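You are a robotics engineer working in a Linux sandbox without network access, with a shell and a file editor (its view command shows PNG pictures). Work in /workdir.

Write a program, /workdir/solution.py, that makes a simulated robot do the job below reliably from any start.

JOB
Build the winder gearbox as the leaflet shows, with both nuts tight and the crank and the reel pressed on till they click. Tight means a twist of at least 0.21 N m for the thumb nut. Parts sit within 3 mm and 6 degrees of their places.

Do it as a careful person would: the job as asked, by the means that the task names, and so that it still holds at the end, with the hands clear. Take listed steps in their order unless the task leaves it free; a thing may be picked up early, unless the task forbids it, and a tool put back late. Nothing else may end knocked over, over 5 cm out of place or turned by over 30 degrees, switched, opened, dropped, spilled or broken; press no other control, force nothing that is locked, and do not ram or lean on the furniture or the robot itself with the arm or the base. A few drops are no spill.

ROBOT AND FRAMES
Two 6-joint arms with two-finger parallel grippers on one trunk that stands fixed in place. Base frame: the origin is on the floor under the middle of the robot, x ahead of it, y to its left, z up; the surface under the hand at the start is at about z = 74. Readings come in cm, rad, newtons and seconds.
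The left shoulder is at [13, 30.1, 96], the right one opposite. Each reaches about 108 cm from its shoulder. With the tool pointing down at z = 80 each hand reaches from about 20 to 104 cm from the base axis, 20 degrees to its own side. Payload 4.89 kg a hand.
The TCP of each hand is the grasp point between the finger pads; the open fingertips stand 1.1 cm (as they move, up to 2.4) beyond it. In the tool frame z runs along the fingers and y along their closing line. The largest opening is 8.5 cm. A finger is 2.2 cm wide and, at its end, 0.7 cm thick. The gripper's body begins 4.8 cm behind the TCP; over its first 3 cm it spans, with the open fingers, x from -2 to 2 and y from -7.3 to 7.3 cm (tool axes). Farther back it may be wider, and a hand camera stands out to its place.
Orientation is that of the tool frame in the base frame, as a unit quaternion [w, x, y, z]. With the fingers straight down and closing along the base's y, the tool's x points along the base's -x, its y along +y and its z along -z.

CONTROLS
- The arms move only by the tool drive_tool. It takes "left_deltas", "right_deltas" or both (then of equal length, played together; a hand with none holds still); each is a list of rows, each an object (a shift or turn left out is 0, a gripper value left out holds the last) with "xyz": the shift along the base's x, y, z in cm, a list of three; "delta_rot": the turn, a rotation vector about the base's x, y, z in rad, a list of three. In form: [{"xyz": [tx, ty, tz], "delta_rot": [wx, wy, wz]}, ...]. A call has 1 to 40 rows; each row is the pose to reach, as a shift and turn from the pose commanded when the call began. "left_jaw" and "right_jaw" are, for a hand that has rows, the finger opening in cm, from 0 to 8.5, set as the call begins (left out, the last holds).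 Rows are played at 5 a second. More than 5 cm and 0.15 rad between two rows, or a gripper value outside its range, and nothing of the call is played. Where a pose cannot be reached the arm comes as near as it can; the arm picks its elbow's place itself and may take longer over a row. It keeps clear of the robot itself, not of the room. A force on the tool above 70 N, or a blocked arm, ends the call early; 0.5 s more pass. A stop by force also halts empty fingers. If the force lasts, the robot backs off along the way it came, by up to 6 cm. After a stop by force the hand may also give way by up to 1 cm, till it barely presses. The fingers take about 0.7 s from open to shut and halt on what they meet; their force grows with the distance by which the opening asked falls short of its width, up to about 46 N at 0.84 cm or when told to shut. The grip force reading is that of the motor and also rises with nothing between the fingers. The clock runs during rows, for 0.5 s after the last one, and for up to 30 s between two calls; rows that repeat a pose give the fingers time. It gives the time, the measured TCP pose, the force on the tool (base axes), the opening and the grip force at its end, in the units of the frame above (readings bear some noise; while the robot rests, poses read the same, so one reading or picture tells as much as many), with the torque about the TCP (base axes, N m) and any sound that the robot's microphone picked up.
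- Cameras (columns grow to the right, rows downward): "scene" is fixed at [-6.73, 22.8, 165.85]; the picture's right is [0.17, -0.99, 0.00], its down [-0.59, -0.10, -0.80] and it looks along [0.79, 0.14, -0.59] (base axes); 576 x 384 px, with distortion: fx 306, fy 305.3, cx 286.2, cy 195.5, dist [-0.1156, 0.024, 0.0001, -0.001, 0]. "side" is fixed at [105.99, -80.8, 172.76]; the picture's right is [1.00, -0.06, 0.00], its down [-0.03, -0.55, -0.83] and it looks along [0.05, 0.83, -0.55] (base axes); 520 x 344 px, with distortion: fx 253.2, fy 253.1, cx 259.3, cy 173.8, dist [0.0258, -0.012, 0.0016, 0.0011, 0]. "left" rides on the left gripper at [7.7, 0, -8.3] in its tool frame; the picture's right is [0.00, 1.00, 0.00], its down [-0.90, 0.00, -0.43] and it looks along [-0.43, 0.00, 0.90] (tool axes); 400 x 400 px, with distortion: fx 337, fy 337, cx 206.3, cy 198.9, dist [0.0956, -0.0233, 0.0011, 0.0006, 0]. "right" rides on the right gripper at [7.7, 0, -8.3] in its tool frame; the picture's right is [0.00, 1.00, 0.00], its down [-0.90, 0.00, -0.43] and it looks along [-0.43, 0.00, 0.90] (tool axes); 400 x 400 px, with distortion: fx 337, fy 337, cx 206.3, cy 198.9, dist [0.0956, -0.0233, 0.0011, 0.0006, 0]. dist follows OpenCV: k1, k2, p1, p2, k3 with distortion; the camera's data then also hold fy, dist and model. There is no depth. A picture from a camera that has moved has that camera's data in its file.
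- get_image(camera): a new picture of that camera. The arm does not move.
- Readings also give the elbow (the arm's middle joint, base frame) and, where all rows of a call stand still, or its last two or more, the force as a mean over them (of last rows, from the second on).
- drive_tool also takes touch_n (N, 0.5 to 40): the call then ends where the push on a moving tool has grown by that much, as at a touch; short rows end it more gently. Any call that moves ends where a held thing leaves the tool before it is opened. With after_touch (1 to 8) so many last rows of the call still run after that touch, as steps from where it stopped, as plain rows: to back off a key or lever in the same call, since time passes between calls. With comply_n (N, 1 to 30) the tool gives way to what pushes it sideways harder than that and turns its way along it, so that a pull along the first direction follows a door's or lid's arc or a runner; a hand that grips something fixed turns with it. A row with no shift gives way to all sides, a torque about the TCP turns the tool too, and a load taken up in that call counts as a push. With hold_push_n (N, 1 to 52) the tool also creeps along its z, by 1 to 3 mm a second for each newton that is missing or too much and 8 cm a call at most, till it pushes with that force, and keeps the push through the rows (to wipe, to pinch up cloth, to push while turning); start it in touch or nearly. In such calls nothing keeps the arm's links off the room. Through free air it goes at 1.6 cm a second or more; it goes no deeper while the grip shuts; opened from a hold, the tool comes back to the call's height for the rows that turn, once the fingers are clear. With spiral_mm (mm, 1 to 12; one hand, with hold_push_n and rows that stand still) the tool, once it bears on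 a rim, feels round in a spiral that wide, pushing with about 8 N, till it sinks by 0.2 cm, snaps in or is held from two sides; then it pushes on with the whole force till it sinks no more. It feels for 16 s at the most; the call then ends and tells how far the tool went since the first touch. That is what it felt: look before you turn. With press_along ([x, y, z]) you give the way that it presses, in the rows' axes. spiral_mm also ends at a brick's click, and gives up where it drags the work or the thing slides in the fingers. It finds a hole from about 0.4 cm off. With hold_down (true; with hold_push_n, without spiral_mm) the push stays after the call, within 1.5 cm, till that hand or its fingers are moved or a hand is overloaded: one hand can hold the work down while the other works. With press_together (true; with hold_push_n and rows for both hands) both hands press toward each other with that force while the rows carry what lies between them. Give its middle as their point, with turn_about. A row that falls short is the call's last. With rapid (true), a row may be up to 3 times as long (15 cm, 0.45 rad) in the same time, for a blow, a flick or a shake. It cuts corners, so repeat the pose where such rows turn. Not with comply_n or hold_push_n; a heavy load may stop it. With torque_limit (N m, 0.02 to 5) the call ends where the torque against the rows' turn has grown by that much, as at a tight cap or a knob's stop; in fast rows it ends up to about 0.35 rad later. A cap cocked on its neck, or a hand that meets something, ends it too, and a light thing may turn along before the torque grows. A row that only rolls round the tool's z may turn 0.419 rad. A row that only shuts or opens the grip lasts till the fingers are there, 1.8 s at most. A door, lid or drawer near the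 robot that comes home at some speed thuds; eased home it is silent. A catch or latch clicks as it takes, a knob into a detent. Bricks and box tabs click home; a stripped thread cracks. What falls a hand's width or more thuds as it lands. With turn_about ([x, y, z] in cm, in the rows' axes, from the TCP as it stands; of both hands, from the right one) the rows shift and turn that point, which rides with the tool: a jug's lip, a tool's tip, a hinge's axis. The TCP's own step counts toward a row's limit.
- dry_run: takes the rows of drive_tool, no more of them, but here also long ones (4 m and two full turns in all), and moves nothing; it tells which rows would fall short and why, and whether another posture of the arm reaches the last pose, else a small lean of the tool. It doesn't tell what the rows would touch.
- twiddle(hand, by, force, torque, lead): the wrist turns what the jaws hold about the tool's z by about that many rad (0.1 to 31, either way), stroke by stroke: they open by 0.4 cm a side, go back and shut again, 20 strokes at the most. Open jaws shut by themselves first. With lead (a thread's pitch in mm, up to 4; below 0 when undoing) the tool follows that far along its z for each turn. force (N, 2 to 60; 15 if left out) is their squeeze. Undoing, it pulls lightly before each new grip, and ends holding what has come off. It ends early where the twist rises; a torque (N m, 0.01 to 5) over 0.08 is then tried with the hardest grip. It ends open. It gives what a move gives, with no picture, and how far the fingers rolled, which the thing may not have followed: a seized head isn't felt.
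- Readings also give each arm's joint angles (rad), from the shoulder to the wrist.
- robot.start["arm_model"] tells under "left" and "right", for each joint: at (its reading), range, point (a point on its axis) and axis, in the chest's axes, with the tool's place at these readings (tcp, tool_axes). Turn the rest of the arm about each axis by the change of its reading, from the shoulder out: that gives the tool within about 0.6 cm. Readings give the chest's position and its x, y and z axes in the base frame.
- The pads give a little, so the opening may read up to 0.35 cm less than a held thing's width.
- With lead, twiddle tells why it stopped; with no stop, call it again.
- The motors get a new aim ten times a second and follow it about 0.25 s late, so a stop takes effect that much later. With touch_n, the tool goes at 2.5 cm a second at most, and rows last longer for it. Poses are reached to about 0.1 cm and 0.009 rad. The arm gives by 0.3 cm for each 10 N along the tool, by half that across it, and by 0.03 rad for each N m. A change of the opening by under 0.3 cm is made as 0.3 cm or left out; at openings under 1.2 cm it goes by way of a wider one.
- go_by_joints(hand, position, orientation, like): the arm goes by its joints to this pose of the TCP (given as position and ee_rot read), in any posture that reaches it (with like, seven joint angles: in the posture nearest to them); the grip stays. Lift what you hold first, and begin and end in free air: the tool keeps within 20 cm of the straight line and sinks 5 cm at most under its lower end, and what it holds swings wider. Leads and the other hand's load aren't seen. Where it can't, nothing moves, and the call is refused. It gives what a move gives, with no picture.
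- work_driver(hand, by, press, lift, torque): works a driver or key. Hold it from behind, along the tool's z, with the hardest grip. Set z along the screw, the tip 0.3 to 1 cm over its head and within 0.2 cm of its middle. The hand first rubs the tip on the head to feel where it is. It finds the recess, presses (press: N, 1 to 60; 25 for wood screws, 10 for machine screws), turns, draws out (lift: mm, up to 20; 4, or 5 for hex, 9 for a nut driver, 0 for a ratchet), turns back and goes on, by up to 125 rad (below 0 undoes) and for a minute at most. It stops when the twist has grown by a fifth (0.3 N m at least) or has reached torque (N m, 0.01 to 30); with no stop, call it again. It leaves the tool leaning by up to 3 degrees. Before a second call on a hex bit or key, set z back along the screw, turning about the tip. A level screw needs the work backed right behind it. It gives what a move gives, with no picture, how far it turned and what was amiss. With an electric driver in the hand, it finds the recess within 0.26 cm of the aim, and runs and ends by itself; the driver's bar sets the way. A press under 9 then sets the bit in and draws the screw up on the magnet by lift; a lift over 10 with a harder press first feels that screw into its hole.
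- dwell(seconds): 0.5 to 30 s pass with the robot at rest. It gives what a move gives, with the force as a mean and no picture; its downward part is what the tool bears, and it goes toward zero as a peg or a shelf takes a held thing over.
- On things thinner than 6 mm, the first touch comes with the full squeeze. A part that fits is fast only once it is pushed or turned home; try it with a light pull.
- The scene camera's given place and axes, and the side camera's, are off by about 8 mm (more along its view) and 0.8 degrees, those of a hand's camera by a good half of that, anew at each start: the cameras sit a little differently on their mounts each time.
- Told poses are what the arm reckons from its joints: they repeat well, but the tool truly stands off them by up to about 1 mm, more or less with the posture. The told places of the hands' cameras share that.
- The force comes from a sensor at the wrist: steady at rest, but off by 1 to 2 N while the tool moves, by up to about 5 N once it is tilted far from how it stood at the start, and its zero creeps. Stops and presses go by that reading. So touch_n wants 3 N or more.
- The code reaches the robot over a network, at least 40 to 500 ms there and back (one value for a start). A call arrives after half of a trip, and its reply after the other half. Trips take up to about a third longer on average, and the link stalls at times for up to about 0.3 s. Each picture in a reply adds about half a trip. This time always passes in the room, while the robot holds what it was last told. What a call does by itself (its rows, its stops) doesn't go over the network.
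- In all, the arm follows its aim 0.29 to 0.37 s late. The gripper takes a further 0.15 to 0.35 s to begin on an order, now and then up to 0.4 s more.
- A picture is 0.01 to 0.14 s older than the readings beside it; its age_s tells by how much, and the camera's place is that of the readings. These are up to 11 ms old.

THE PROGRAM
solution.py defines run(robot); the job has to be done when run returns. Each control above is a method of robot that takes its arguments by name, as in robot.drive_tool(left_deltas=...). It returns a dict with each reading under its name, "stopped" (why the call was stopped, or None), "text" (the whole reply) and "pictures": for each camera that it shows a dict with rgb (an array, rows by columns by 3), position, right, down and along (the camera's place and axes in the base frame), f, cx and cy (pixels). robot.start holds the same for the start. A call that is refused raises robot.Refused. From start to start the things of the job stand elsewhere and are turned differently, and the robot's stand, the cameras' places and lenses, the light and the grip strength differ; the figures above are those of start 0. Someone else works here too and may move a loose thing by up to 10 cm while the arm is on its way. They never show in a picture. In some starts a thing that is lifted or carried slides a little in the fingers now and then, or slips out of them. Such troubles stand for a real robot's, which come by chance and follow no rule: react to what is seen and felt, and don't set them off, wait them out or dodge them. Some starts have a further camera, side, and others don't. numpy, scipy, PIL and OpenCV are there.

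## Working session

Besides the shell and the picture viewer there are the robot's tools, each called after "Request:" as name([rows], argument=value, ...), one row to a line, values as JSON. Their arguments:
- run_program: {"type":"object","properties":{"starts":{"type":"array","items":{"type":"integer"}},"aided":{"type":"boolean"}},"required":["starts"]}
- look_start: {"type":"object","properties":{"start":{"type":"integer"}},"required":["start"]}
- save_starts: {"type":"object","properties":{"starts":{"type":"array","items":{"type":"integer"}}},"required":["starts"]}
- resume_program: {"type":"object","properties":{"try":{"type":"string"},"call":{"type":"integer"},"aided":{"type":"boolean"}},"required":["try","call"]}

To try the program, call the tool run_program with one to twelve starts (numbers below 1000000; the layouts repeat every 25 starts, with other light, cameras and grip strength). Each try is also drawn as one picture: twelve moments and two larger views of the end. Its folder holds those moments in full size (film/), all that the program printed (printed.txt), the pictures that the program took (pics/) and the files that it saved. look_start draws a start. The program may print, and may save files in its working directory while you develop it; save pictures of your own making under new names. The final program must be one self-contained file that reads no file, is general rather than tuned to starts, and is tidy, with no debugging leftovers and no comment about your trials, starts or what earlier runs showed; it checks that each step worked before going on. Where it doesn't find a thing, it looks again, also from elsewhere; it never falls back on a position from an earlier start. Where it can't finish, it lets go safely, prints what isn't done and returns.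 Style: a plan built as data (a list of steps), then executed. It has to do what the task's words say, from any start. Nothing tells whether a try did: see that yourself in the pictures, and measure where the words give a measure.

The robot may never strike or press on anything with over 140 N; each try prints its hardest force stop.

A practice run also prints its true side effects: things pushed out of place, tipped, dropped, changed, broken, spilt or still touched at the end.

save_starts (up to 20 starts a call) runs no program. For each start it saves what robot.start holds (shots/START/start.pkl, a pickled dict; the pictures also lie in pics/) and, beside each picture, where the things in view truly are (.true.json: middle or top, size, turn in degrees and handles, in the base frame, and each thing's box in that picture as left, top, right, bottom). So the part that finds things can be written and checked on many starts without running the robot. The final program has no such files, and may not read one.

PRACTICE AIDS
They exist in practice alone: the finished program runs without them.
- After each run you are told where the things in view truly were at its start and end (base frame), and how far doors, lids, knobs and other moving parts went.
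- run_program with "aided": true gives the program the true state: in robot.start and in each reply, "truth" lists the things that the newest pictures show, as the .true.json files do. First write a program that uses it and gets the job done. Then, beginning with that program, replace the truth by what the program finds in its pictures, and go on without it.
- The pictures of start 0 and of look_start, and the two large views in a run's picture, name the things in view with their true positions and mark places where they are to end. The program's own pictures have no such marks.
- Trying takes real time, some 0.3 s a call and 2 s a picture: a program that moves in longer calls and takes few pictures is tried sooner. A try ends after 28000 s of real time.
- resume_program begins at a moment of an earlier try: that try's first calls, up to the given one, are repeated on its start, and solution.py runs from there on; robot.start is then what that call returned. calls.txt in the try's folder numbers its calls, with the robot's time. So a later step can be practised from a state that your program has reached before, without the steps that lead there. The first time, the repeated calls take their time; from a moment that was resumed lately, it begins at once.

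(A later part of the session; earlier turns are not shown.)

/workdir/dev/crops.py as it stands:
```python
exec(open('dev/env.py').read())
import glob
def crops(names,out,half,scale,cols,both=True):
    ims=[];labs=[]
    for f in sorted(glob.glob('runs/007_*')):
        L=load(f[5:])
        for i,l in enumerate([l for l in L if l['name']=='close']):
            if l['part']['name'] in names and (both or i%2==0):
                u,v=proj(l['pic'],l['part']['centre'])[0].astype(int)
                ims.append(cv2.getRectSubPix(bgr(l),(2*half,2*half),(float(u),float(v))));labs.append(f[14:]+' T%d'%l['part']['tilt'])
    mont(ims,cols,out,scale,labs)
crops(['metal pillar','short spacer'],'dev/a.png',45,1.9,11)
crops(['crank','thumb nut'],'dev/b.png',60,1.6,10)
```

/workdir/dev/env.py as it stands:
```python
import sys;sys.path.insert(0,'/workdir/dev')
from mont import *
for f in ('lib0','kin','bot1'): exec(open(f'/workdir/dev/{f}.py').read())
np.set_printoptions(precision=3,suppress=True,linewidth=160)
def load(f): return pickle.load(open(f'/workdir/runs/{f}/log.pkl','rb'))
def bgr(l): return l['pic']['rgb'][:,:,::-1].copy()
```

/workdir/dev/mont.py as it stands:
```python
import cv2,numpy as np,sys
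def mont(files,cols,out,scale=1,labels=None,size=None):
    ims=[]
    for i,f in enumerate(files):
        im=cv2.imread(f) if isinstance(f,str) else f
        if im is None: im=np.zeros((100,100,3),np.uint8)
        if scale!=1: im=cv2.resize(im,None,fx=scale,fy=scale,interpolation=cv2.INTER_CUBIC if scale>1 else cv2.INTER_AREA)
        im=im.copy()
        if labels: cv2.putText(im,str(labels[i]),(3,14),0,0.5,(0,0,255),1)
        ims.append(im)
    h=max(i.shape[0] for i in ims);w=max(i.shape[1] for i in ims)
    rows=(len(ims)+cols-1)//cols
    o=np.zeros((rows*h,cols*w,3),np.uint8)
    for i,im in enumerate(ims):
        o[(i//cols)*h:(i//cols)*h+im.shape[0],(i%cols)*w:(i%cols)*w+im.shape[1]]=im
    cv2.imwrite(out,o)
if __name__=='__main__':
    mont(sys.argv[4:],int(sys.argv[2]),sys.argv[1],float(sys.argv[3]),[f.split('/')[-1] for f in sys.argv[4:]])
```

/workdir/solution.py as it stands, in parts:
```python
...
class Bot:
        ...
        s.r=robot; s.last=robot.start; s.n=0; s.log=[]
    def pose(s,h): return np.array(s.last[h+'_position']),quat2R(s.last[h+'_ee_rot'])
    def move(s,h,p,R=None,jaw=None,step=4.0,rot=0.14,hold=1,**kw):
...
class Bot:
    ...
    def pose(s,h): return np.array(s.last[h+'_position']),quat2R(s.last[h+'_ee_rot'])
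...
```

View /workdir/dev/a.png

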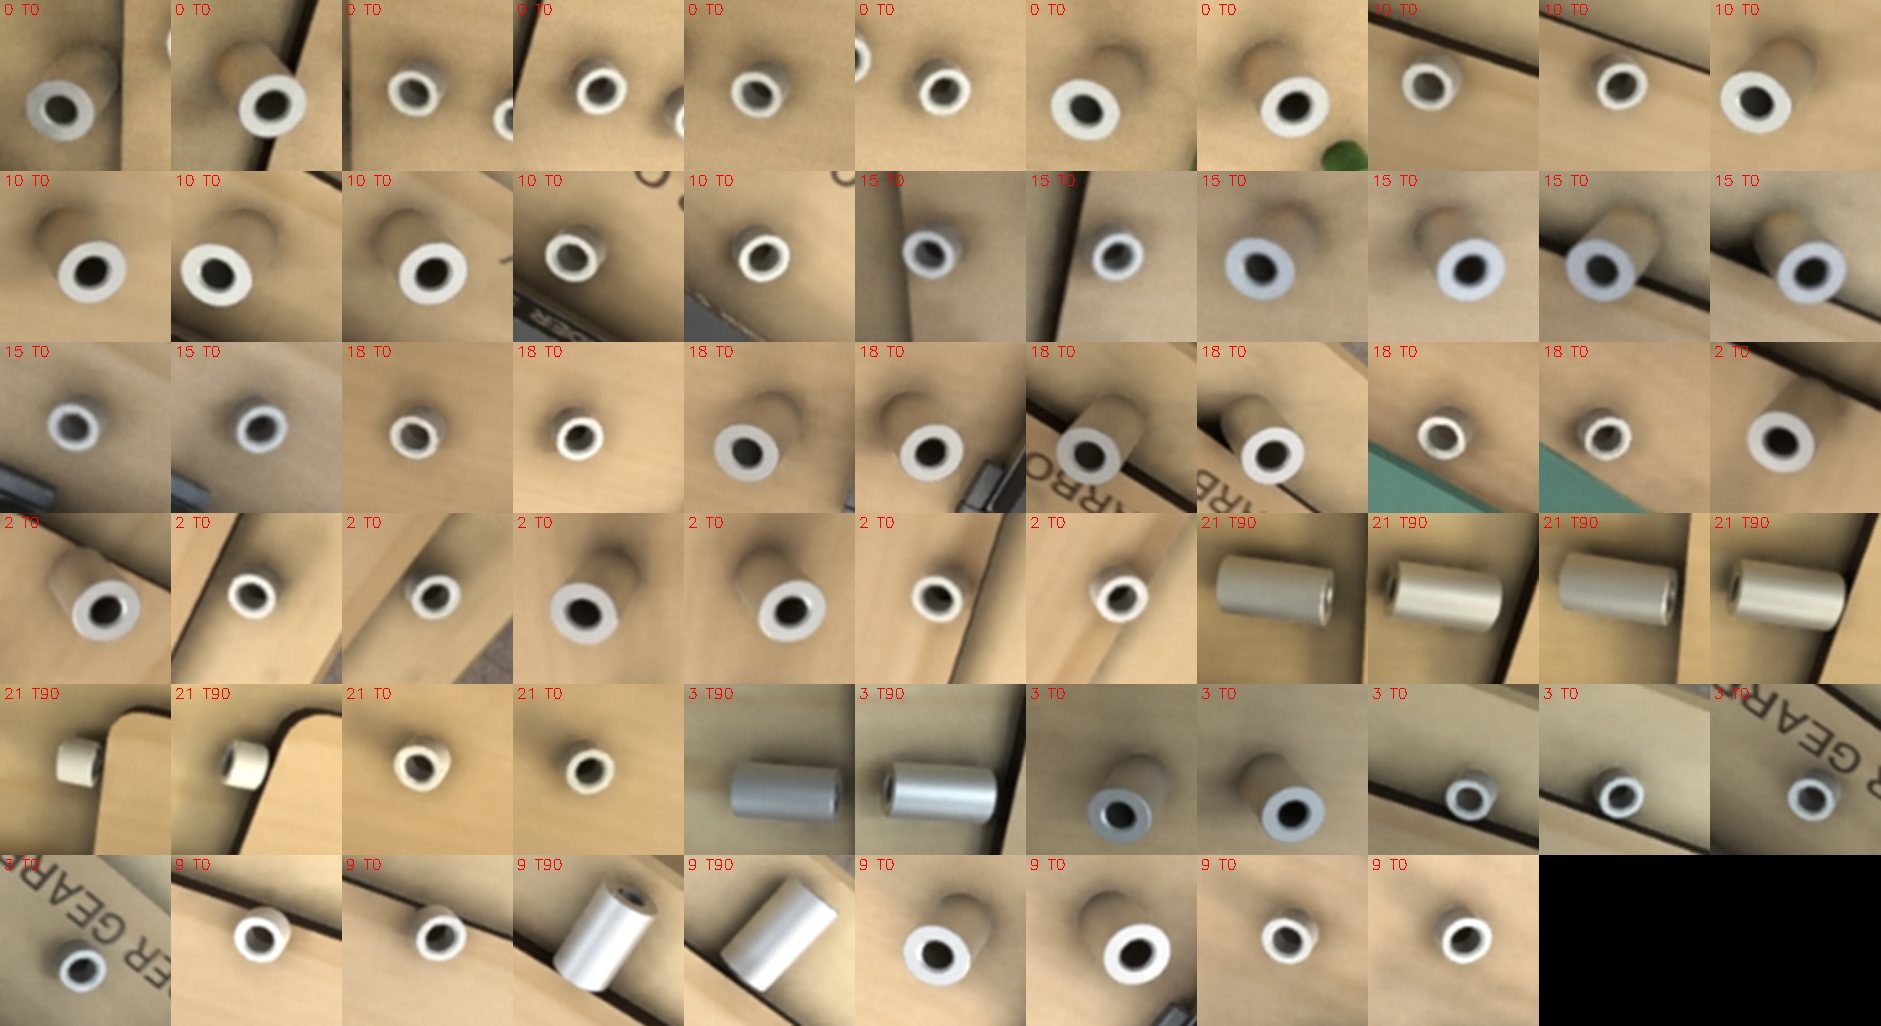

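View /workdir/dev/b.png

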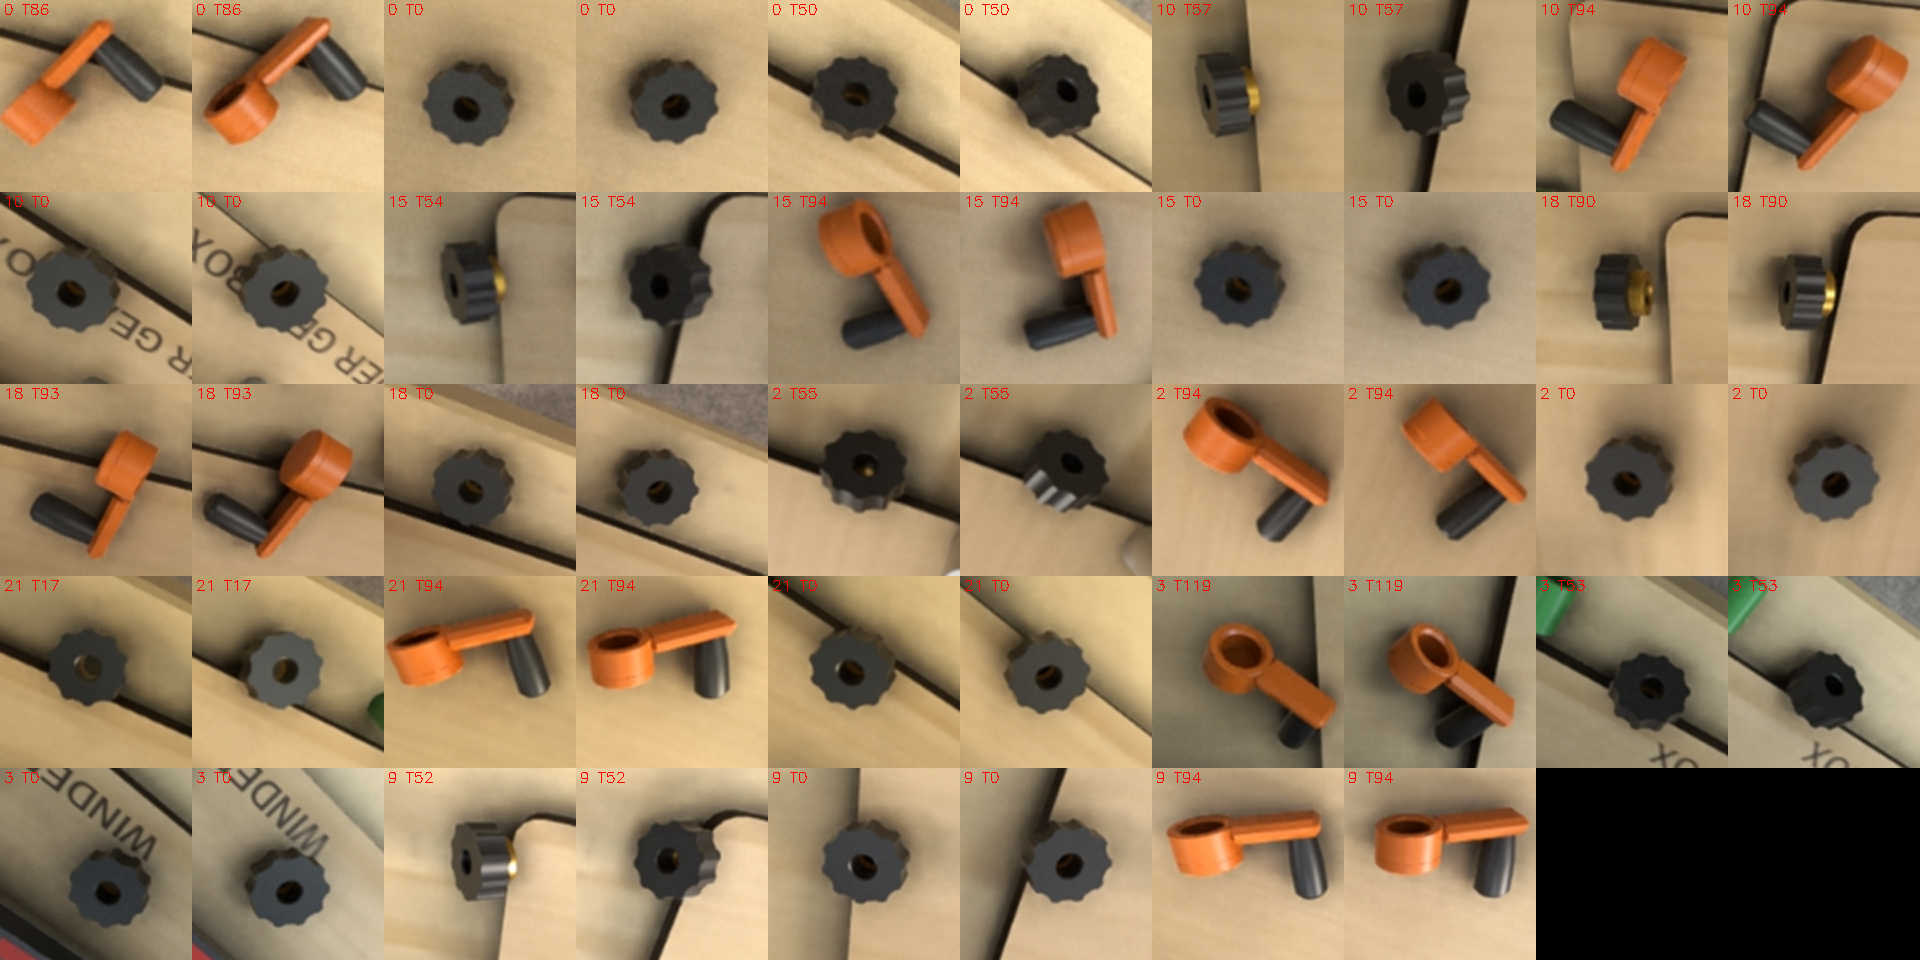

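```bash
cd /workdir; sed -i '/^crops(/d' dev/crops.py; python3 -c "
exec(open('dev/crops.py').read())
crops(['crank gear','double gear','reel gear','take-up reel','steel axle','long spacer'],'dev/a.png',65,1.6,9,False)
"
```

```text
(no output)
```

View /workdir/dev/a.png

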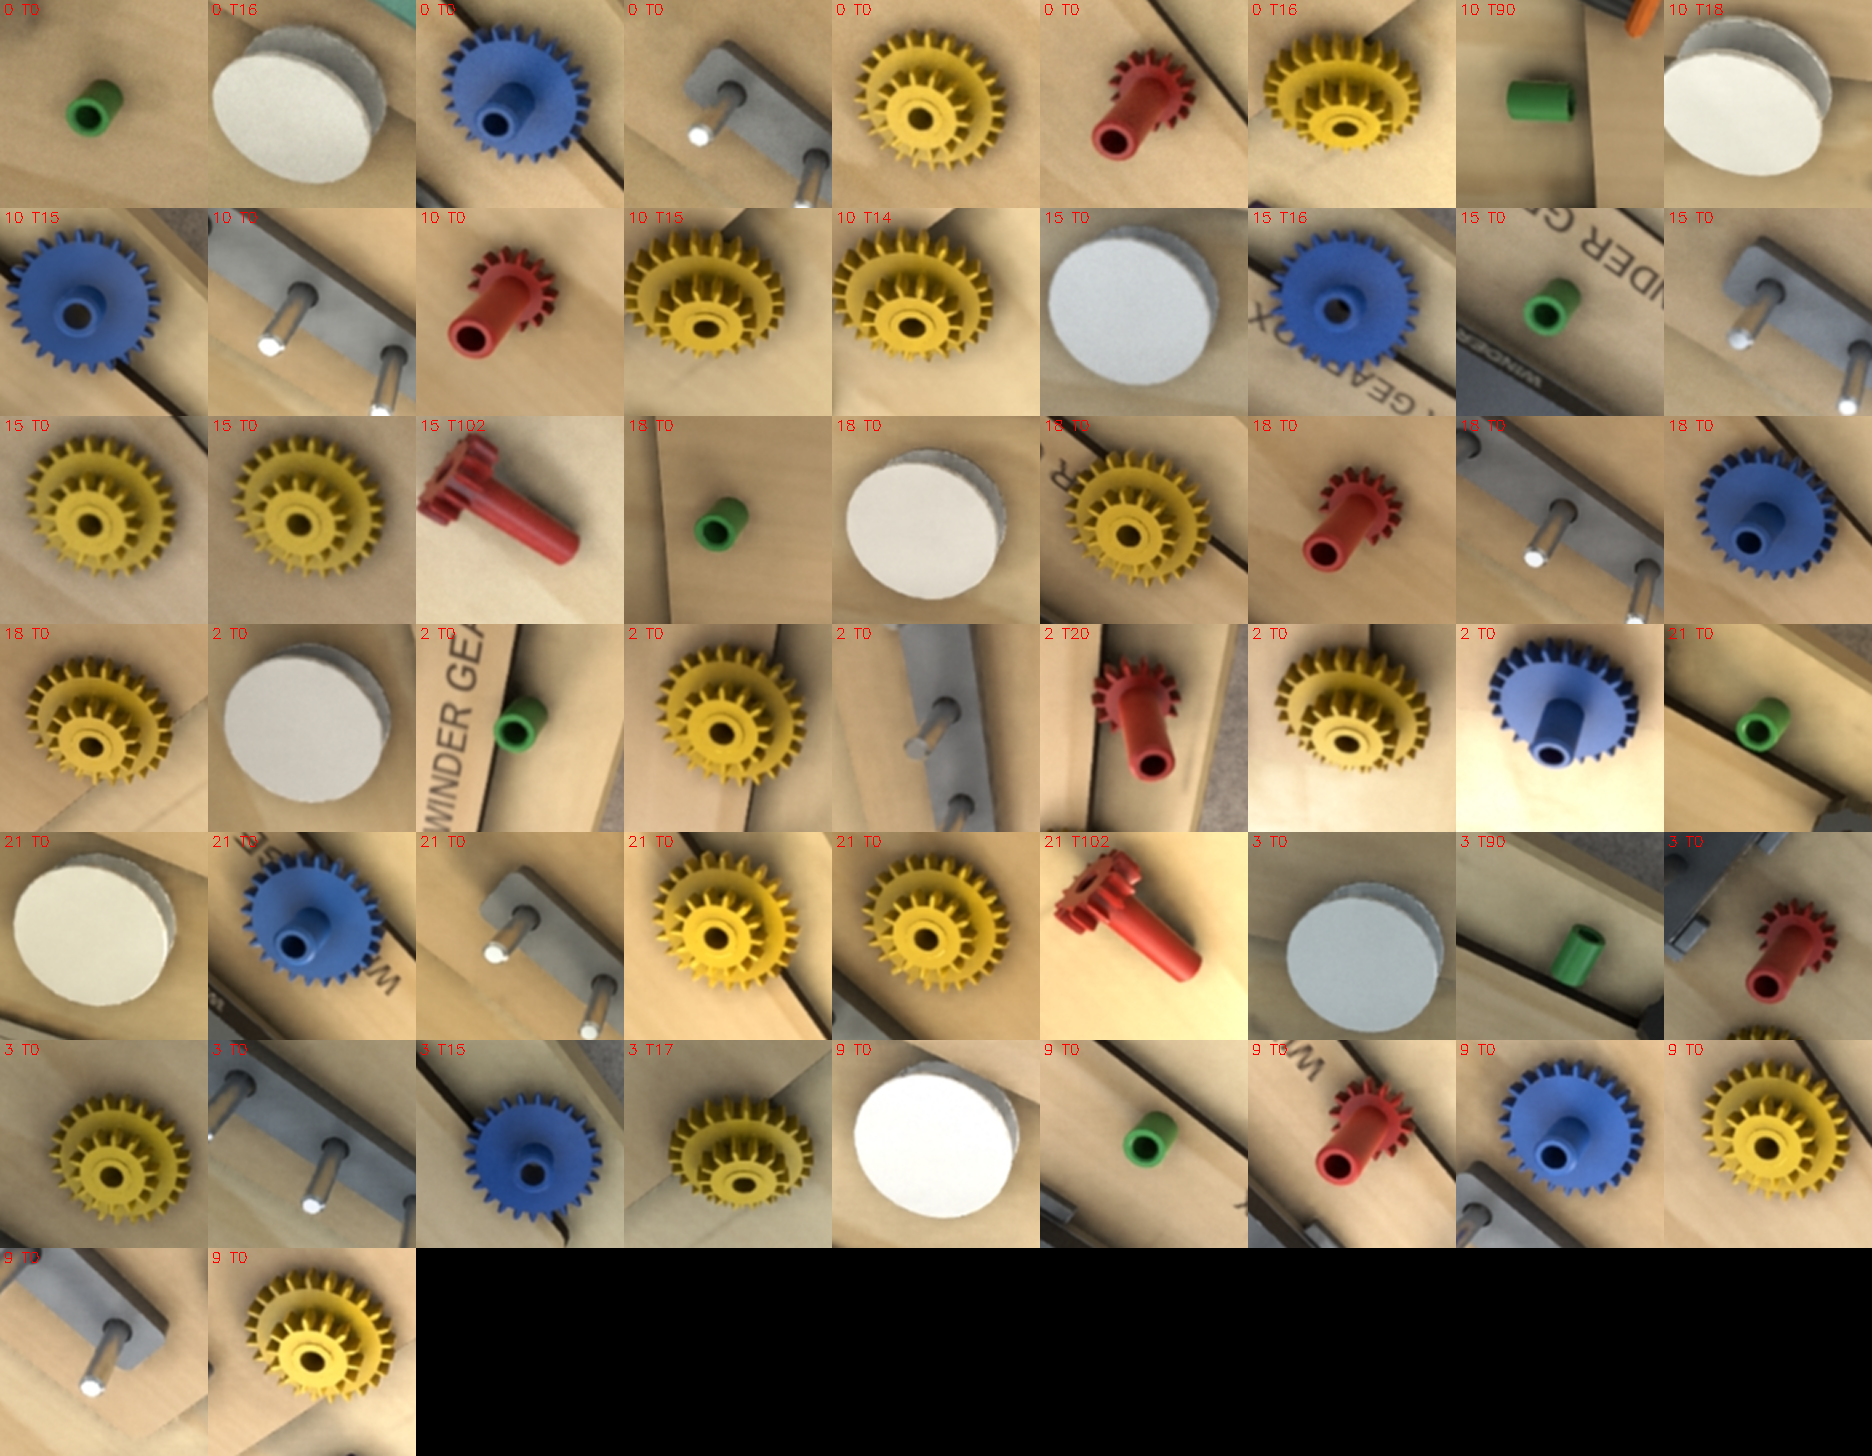

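```bash
cd /workdir
mkdir -p src; cat > src/a_core.py <<'E'
"""Builds the winder gearbox of the leaflet with one arm and its hand camera.

Lengths are in cm, angles in rad, forces in N.  Once the base plate is found, all work is
done in the kit's frame: origin on the board under the middle of the plate, x toward the
blue mark, y toward the cover's rest, z up.
"""
from dataclasses import dataclass, field

import cv2
import numpy as np
from scipy import ndimage
from scipy.optimize import least_squares
from scipy.spatial.transform import Rotation

# ---------------------------------------------------------------- geometry

X, Y, Z = np.eye(3)
DOWN = np.diag([-1.0, 1.0, -1.0])          # the tool's axes with the fingers straight down


class Trouble(Exception):
    """A step did not go as it should."""


def unit(v):
    v = np.asarray(v, float)
    return v / np.maximum(np.linalg.norm(v, axis=-1, keepdims=True), 1e-12)


def turn(rotvec):
    return Rotation.from_rotvec(rotvec).as_matrix()


def rotvec(matrix):
    return Rotation.from_matrix(matrix).as_rotvec()


def wrap(angle):
    return (angle + np.pi) % (2 * np.pi) - np.pi


def heading(v):
    return np.arctan2(v[..., 1], v[..., 0])


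def level(angle):
    """The horizontal unit vector(s) with this heading."""
    return np.stack([np.cos(angle), np.sin(angle), np.zeros_like(angle)], -1)


def swing(a, b):
    """The rotation vector of the shortest turn from direction a to direction b."""
    axis = np.cross(a, b)
    sine = np.linalg.norm(axis)
    if sine < 1e-9:
        return np.zeros(3) if a @ b > 0 else np.pi * unit(np.cross(a, [0.6, 0.8, 0.1]))
    return axis / sine * np.arctan2(sine, a @ b)


class Pose:
    """A place p and axes R (columns); `a @ b` chains poses, `a(points)` maps points."""

    def __init__(self, p=(0, 0, 0), R=np.eye(3)):
        self.p, self.R = np.array(p, float), np.array(R, float)

    def __matmul__(self, other):
        return Pose(self(other.p), self.R @ other.R)

    def __call__(self, points):
        return np.asarray(points, float) @ self.R.T + self.p

    def local(self, points):
        return (np.asarray(points, float) - self.p) @ self.R

    def inverse(self):
        return Pose(-self.p @ self.R, self.R.T)

    def shifted(self, by):
        return Pose(self.p + by, self.R)

    def turned(self, by, about):
        R = turn(by)
        return Pose(about + R @ (self.p - about), R @ self.R)

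    @property
    def axis(self):
        return self.R[:, 2]

    @property
    def tilt(self):
        return np.arccos(np.clip(self.R[2, 2], -1, 1))


E
cat > src/b_view.py <<'E'
# ---------------------------------------------------------------- pictures

MOUNT = Pose([7.7, 0.0, -8.3], turn([-0.3488, -0.3488, 1.5424]))   # the camera in the tool frame


def finger_tip(jaw):
    """How far the finger tips stand beyond the TCP at this opening."""
    return np.sqrt(33.05 - (jaw / 2 - 0.55) ** 2) - 3.3


class View:
    """One picture of a hand's camera, with the tool's pose and the opening at that time."""

    def __init__(self, picture, jaw, frame, mount):
        self.rgb = np.asarray(picture["rgb"], np.float32)
        self.focal = np.array([picture["f"], picture.get("fy", picture["f"])], float)
        self.centre = np.array([picture["cx"], picture["cy"]], float)
        self.dist = np.array(picture.get("dist", np.zeros(5)), float)
        axes = np.column_stack([picture["right"], picture["down"], picture["along"]])
        self.tool_in_base = Pose(picture["position"], turn(rotvec(axes))) @ MOUNT.inverse()
        self.jaw = jaw
        self.size = np.array(self.rgb.shape[1::-1])
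        smooth = cv2.GaussianBlur(self.rgb, (0, 0), 0.6)
        red, green, blue = np.moveaxis(smooth, -1, 0)
        self.tones = np.dstack([(red + green + blue) / 3, red - green, (red + green) / 2 - blue])
        self.place(frame, mount)

    def place(self, frame, mount):
        self.tool = frame.inverse() @ self.tool_in_base
        self.camera = self.tool @ mount

    def project(self, points, camera=None):
        local = (camera or self.camera).local(points)
        xy = local[..., :2] / np.maximum(local[..., 2:], 0.1)
        x, y = np.moveaxis(np.clip(xy, -1.5, 1.5), -1, 0)
        k1, k2, p1, p2, k3 = self.dist
        r2 = x * x + y * y
        gain = 1 + r2 * (k1 + r2 * (k2 + r2 * k3))
        return np.stack([x * gain + 2 * p1 * x * y + p2 * (r2 + 2 * x * x),
                         y * gain + 2 * p2 * x * y + p1 * (r2 + 2 * y * y)], -1) * self.focal + self.centre

    def rays(self, pixels):
        matrix = np.array([[self.focal[0], 0, self.centre[0]], [0, self.focal[1], self.centre[1]], [0, 0, 1]])
        xy = cv2.undistortPoints(np.array(pixels, float).reshape(-1, 1, 2), matrix, self.dist)[:, 0]
        return unit(np.column_stack([xy, np.ones(len(xy))])) @ self.camera.R.T

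    def on_plane(self, pixels, z):
        rays = self.rays(pixels)
        return self.camera.p + rays * ((z - self.camera.p[2]) / np.minimum(rays[:, 2:], -1e-3))

    def scale(self, point):
        """Pixels per cm at this point."""
        return self.focal[0] / np.linalg.norm(point - self.camera.p)

    def within(self, pixels, margin=3):
        return np.all((pixels >= margin) & (pixels <= self.size - 1 - margin), -1)

    def sample(self, image, pixels):
        grid = np.asarray(pixels, np.float32)
        flat = grid.reshape(len(grid), -1, 2)
        values = cv2.remap(image, flat, None, cv2.INTER_LINEAR, borderMode=cv2.BORDER_REPLICATE)
        return values.reshape(grid.shape[:-1] + image.shape[2:])

    def paint(self, clouds, grow=0):
        """The mask of the pixels that the convex hulls of these point clouds cover."""
        mask = np.zeros(self.rgb.shape[:2], np.uint8)
        for cloud in clouds:
            hull = cv2.convexHull(np.int32(self.project(cloud) * 16))
            cv2.fillConvexPoly(mask, hull, 1, shift=4)
        return cv2.dilate(mask, np.ones((2 * grow + 1,) * 2, np.uint8)) > 0


@dataclass
class Edges:
    """Points on a thing's edges, each with the edge's direction and its outward side."""
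    points: np.ndarray
    along: np.ndarray
    outward: np.ndarray
    contrast: np.ndarray        # the outward change of tones to look for; all 0 for any change

    @staticmethod
    def line(a, b, outward, count, contrast=(0, 0, 0)):
        rows = (np.tile(np.array(v, float), (count, 1)) for v in (unit(np.subtract(b, a)), outward, contrast))
        return Edges(np.linspace(a, b, count), *rows)

    @staticmethod
    def circle(centre, radius, angles, contrast=(0, 0, 0)):
        return Edges(centre + radius * level(angles), level(angles + np.pi / 2), level(angles),
                     np.tile(np.array(contrast, float), (len(angles), 1)))

    @staticmethod
    def join(parts):
        return Edges(*(np.concatenate(column) for column in zip(*(vars(e).values() for e in parts))))

    def __getitem__(self, keep):
        return Edges(*(column[keep] for column in vars(self).values()))


BRIGHTER = (1, 0, 0)


class Match:
    """Where a view shows these edges, searched within `reach` pixels across each of them."""
    STEP, FAINT = 0.5, 2.5

    def __init__(self, view, edges, pose, reach):
        pixels = view.project(pose(edges.points))
        along = view.project(pose(edges.points + 0.02 * edges.along)) - pixels
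        outward = view.project(pose(edges.points + 0.02 * edges.outward)) - pixels
        normal = unit(along[:, ::-1] * [1, -1])
        normal[(normal * outward).sum(1) < 0] *= -1
        seen = view.within(pixels, reach + 2)
        edges, pixels, normal = edges[seen], pixels[seen], normal[seen]
        self.view, self.count = view, len(pixels)
        if not self.count:
            self.points, self.pixels, self.normal, self.weight = np.zeros((0, 3)), pixels, normal, np.zeros(0)
            return
        steps = np.arange(-reach - 1.5, reach + 1.6, self.STEP)
        profile = view.sample(view.tones, pixels[:, None] + steps[:, None] * normal[:, None])
        slope = (profile[:, 3:] + profile[:, 2:-1] - profile[:, 1:-2] - profile[:, :-3]) / (4 * self.STEP)
        steps = (steps[3:] + steps[:-3]) / 2
        signed = (slope * edges.contrast[:, None]).sum(-1)
        strength = np.where(edges.contrast.any(1)[:, None], signed, np.linalg.norm(slope, axis=-1))
        before, here, after = strength[:, :-2], strength[:, 1:-1], strength[:, 2:]
        peaks = np.where((here >= before) & (here > after), np.maximum(here, 0), 0)
        best = np.argmax(peaks * np.exp(-0.8 * (steps[1:-1] / reach) ** 2), 1)
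        rows = np.arange(self.count)
        before, here, after = before[rows, best], here[rows, best], after[rows, best]
        offset = steps[best + 1] + self.STEP * (before - after) / (2 * np.minimum(before - 2 * here + after, -1e-6))
        found = peaks[rows, best] > self.FAINT
        self.points, self.normal = edges.points[found], normal[found]
        self.pixels = (pixels + offset[:, None] * normal)[found]
        self.weight = np.minimum(here[found] / 14, 1)

    def misses(self, pose, camera=None):
        """How far each edge point of the thing at this pose lies from where it was seen."""
        return ((self.view.project(pose(self.points), camera) - self.pixels) * self.normal).sum(1)

    def support(self, pose):
        """How many of the edge points the picture bears out."""
        return float(np.sum(np.sqrt(self.weight) * np.exp(-0.5 * (self.misses(pose) / 0.7) ** 2)))


def soften(misses, scale):
    """Residuals whose squares sum to a Cauchy loss, so that stray edges count little."""
    return np.sign(misses) * scale * np.sqrt(np.log1p((misses / scale) ** 2))


E
cat > src/c_kit.py <<'E'
# ---------------------------------------------------------------- the kit and the calibration

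PLATE_TOP, PLATE_HALF = 2.0, np.array([12.5, 3.5])
MARK_X, MARK_Y, MARK_Z, MARK_HALF = 5.7, -2.8, 2.03, np.array([1.3, 0.4])
AXLE_X, STUD_X = (-5.7, -1.9, 1.9, 5.7), (-11.0, 11.0)
REDDER, BLUER = np.array([0, 1.0, 0]), np.array([0, 0, -1.0])


def blobs(mask):
    """The connected patches of a mask, each as an array of its pixels."""
    labels, _ = ndimage.label(mask)
    for number, box in enumerate(ndimage.find_objects(labels), 1):
        rows, columns = np.nonzero(labels[box] == number)
        yield np.column_stack([columns + box[1].start, rows + box[0].start])


def spot_plate(view, z):
    """The kit's frame from a view that shows the plate's red and blue mark at about height z."""
    red, green, blue = np.moveaxis(cv2.GaussianBlur(view.rgb, (0, 0), 0.7) + 8, -1, 0)

    def marks(mask):
        for pixels in blobs(mask):
            spots = view.on_plane(pixels, z)
            if len(pixels) >= 8 and 1.3 < np.linalg.norm(np.ptp(spots, axis=0)) < 5:
                yield spots.mean(0)

    xs = np.linspace(-9, 9, 13)
    plate = np.array([[x, y, PLATE_TOP] for x in xs for y in (-1.4, 1.4, 2.6)])
    board = np.array([[x, 7.0, 0] for x in xs])
    blue_marks = list(marks((blue > 1.45 * red) & (blue > 1.2 * green)))
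    for a in marks((red > 1.5 * green) & (red > 1.35 * blue) & (green < 1.25 * blue)):
        for b in blue_marks:
            if abs(np.linalg.norm(b - a) - 2 * MARK_X) > 1.3:
                continue
            axes = turn(heading(b - a) * Z)
            frame = Pose((a + b) / 2 - axes @ [0, MARK_Y, MARK_Z], axes)
            on, beside = (view.sample(view.rgb, view.project(frame(p)))[:, 0] for p in (plate, board))
            if np.percentile(on, 80) < 0.75 * np.percentile(beside, 75):
                return frame
    return None


def mark_edges():
    lines = []
    for x, colour in ((-MARK_X, REDDER), (MARK_X, BLUER)):
        middle = np.array([x, MARK_Y, MARK_Z])
        for side in (-1, 1):
            a, b = middle + side * MARK_HALF[1] * Y, middle + side * MARK_HALF[0] * X
            lines += [Edges.line(a - X, a + X, side * Y, 8, -colour),
                      Edges.line(b - 0.2 * Y, b + 0.2 * Y, side * X, 5, -colour)]
    return Edges.join(lines)


def plate_edges(eye):
    """The plate's outline, where it stands out against the board when seen from eye."""
    lines = []
    for outward, along, half, length in ((X, Y, PLATE_HALF[0], 1.6), (Y, X, PLATE_HALF[1], 9.5)):
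        for side in (-1, 1):
            middle = side * half * outward + PLATE_TOP * Z
            if side * outward @ (eye - middle) < -2:
                lines.append(Edges.line(middle - length * along, middle + length * along,
                                        side * outward, int(4 + 1.5 * length), BRIGHTER))
    return Edges.join(lines + [mark_edges()])


def finger_edges(jaw):
    """The outline of the pads in the tool frame; their rounded tips are seen set back."""
    tip, lines = finger_tip(jaw), []
    for side in (-1, 1):
        y = side * jaw / 2
        lines += [Edges.line([0.88, y + 0.15 * side, tip], [0.88, y + 0.5 * side, tip], Z, 5, BRIGHTER),
                  Edges.line([0.55, y, tip], [-0.55, y, tip], -side * Y, 4, BRIGHTER),
                  Edges.line([-1.1, y, tip - 0.7], [-1.1, y, tip - 2.7], -side * Y, 4, BRIGHTER)]
    return Edges.join(lines)


def finger_clouds(jaw):
    """Point clouds in the tool frame whose hulls hold the fingers as the camera sees them."""
    tip = finger_tip(jaw)
    pieces = ([(1.1, 0, 0.75, 0), (1.1, 0, 0.75, 3.8)],
              [(0.8, 0.5, 1.0, 0.5), (0.8, 0.5, 1.4, 1.2), (0.9, 0.5, 1.6, 3.5)],
              [(1.8, 0.1, 1.5, 3.6), (1.8, 0.1, 3.2, 4.3), (1.8, 0.1, 4.2, 5.6), (1.8, 0.1, 4.5, 7.5)])
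    return [np.array([[sx * x, side * (jaw / 2 + y), tip - back]
                      for x, inner, outer, back in piece for y in (inner, outer) for sx in (-1, 1)])
            for side in (-1, 1) for piece in pieces]


def fingers_in(view, grow=1):
    return view.paint([view.tool(cloud) for cloud in finger_clouds(view.jaw)], grow)


def unhidden(view, edges, pose, mask):
    pixels = np.clip(np.int32(view.project(pose(edges.points)) + 0.5), 0, view.size - 1)
    return edges[~mask[pixels[:, 1], pixels[:, 0]]]


def calibrate(views, frame, mount, reaches=(14, 9, 6, 4, 2.5, 1.5, 1.5)):
    """Fits the kit's frame and the camera's true mount to views of the plate and the fingers."""
    def unpack(v):
        return Pose(v[:3], turn(v[3] * Z)), Pose(MOUNT.p + v[4:7], MOUNT.R @ turn(v[7:]))

    def residuals(v):
        kit, camera = unpack(v)
        rows = [np.sqrt(m.weight) * soften(m.misses(kit, m.view.tool_in_base @ camera), reach / 4) for m in plates]
        rows += [0.5 * np.sqrt(m.weight) * soften(m.misses(Pose(), camera), reach / 4) for m in pads]
        return np.concatenate(rows + [v[4:7] / 0.5, v[7:] / 0.01])

    values = np.r_[frame.p, heading(frame.R[:, 0]), mount.p - MOUNT.p, rotvec(MOUNT.R.T @ mount.R)]
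    for reach in reaches:
        frame, mount = unpack(values)
        plates, pads = [], []
        for view in views:
            view.place(frame, mount)
            edges = mark_edges() if reach > 5 else plate_edges(view.camera.p)
            plates.append(Match(view, unhidden(view, edges, Pose(), fingers_in(view, 4)), Pose(), reach))
            if reach < 7:
                pads.append(Match(view, finger_edges(view.jaw), view.tool, 1.5 * reach))
        values = least_squares(residuals, values, x_scale=np.r_[1, 1, 1, 0.05, 1, 1, 1, 0.05, 0.05, 0.05]).x
    frame, mount = unpack(values)
    for view in views:
        view.place(frame, mount)
    quality = sum(m.support(Pose()) for m in plates) / max(sum(m.count for m in plates), 1)
    return frame, mount, quality


E
cat > dev/off.py <<'E'
import sys,glob,pickle,time;sys.path.insert(0,'/workdir/dev')
from mont import *
for f in sorted(glob.glob('/workdir/src/[a-y]_*.py')): exec(compile(open(f).read(),f,'exec'))
np.set_printoptions(precision=3,suppress=True,linewidth=170)
def load(f): return pickle.load(open(f'/workdir/runs/{f}/log.pkl','rb'))
def mkview(l,frame=Pose(),mount=MOUNT): return View(l['pic'],l['state'][l['cam']+'_gripper_width'],frame,mount)
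def canvas(v,c=None,half=200,s=2,gamma=0.8):
    c=np.array([199.5,199.5]) if c is None else np.round(c)+.5
    im=cv2.getRectSubPix(np.uint8(255*(v.rgb[:,:,::-1]/255)**gamma),(2*half,2*half),(float(c[0]),float(c[1])))
    im=cv2.resize(im,None,fx=s,fy=s,interpolation=cv2.INTER_CUBIC)
    def dots(px,col=(0,0,255),r=1):
        for q in np.reshape(px,(-1,2)): cv2.circle(im,tuple(np.int32((((q-c)+half)*s-.5)*16)),int(r*16),col,-1,cv2.LINE_AA,4)
    return im,dots
DS=[0,2,3,9,10,15,18,21]
E
cat > dev/t_cal.py <<'E'
exec(open('/workdir/dev/off.py').read())
C={};ims=[]
for st in DS:
    L=load(f'007_start{st}');V=[mkview(l) for l in L if l['name']=='base'];o,K=L[0]['kit']
    fs=[spot_plate(v,77) for v in V];t=time.time()
    f,m,q=calibrate(V,[x for x in fs if x][0],MOUNT)
    print(st,[x is not None for x in fs],f.p-o,np.degrees(wrap(heading(f.R[:,0])-heading(K[:,0]))).round(2),m.p-MOUNT.p,np.degrees(rotvec(MOUNT.R.T@m.R)),round(q,2),round(time.time()-t,1))
    C[st]=(f.p,f.R,m.p,m.R)
    r=[Match(v,plate_edges(v.camera.p),Pose(),2) for v in V];e=np.concatenate([x.misses(Pose()) for x in r]);P=np.concatenate([x.points for x in r])
    g=[Match(v,finger_edges(v.jaw),v.tool,2) for v in V];e2=np.concatenate([x.misses(x.view.tool) for x in g]);P2=np.concatenate([x.points for x in g])
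    print('    marks',np.median(e[P[:,2]>2.01]).round(2),np.median(abs(e[P[:,2]>2.01])).round(2),'long',np.median(e[abs(P[:,1])==3.5]).round(2),'end',np.median(e[abs(P[:,0])==12.5]).round(2),'tip',np.median(e2[P2[:,0]>.8]).round(2),'in',np.median(e2[abs(P2[:,0])<.8]).round(2),'far',np.median(e2[P2[:,0]<-.8]).round(2))
    if st==3:
      for v in V:
        im,dots=canvas(v);dots(v.project(plate_edges(v.camera.p).points));dots(v.project(v.tool(finger_edges(v.jaw).points)),(0,255,0))
        cs,_=cv2.findContours(np.uint8(fingers_in(v)),0,1);[dots(c[::3,0],(255,0,0)) for c in cs];ims.append(im)
pickle.dump(C,open('dev/cal.pkl','wb'));mont(ims,2,'dev/a.png',0.8)
E
python3 dev/t_cal.py
```

```text
0 [True, True, True, True] [-0.072  0.06  -0.075] 0.03 [0.139 0.336 0.439] [-0.519 -0.354  0.309] 0.9 0.3
    marks -0.2 0.2 long 0.06 end 0.08 tip -0.0 in 0.1 far 0.43
2 [True, True, True, True] [-0.061  0.074  0.019] 0.02 [-0.087 -0.126  0.138] [-0.349  0.294  0.14 ] 0.87 0.3
    marks -0.26 0.26 long 0.11 end 0.04 tip 0.04 in 0.07 far 0.21
3 [True, True, True, True] [-0.064 -0.133  0.025] -0.03 [ 1.072 -0.234 -0.96 ] [ 0.252 -0.102  0.053] 0.89 0.5
    marks -0.18 0.18 long 0.02 end 0.15 tip 0.04 in 1.15 far 1.18
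9 [True, True, True, True] [ 0.047 -0.115  0.049] 0.08 [-0.176 -0.239 -0.1  ] [-0.134 -0.084  0.049] 0.9 0.3
    marks -0.17 0.18 long -0.05 end 0.14 tip 0.0 in 0.07 far 0.29
10 [True, True, True, True] [-0.015 -0.069 -0.013] -0.06 [-0.27   0.364  0.51 ] [-0.322  0.267  0.237] 0.88 0.3
    marks -0.14 0.14 long -0.05 end 0.11 tip 0.04 in -0.21 far 0.11
15 [True, True, True, True] [ 0.002 -0.046 -0.009] -0.12 [-0.309  0.15   0.248] [-0.054 -0.118 -0.249] 0.85 0.3
    marks -0.29 0.29 long 0.09 end 0.17 tip -0.04 in 0.22 far 0.55
18 [True, True, True, True] [-0.005  0.053  0.057] 0.08 [ 0.37   0.383 -0.714] [ 0.063  0.384 -0.084] 0.91 0.3
    marks -0.15 0.16 long 0.12 end -0.02 tip -0.04 in 0.08 far 0.21
21 [True, True, True, True] [ 0.014  0.035 -0.015] -0.09 [-0.13   0.405 -0.554] [ 0.467 -0.058 -0.534] 0.89 0.3
    marks -0.16 0.16 long -0.0 end 0.18 tip -0.13 in 0.15 far 0.4
```

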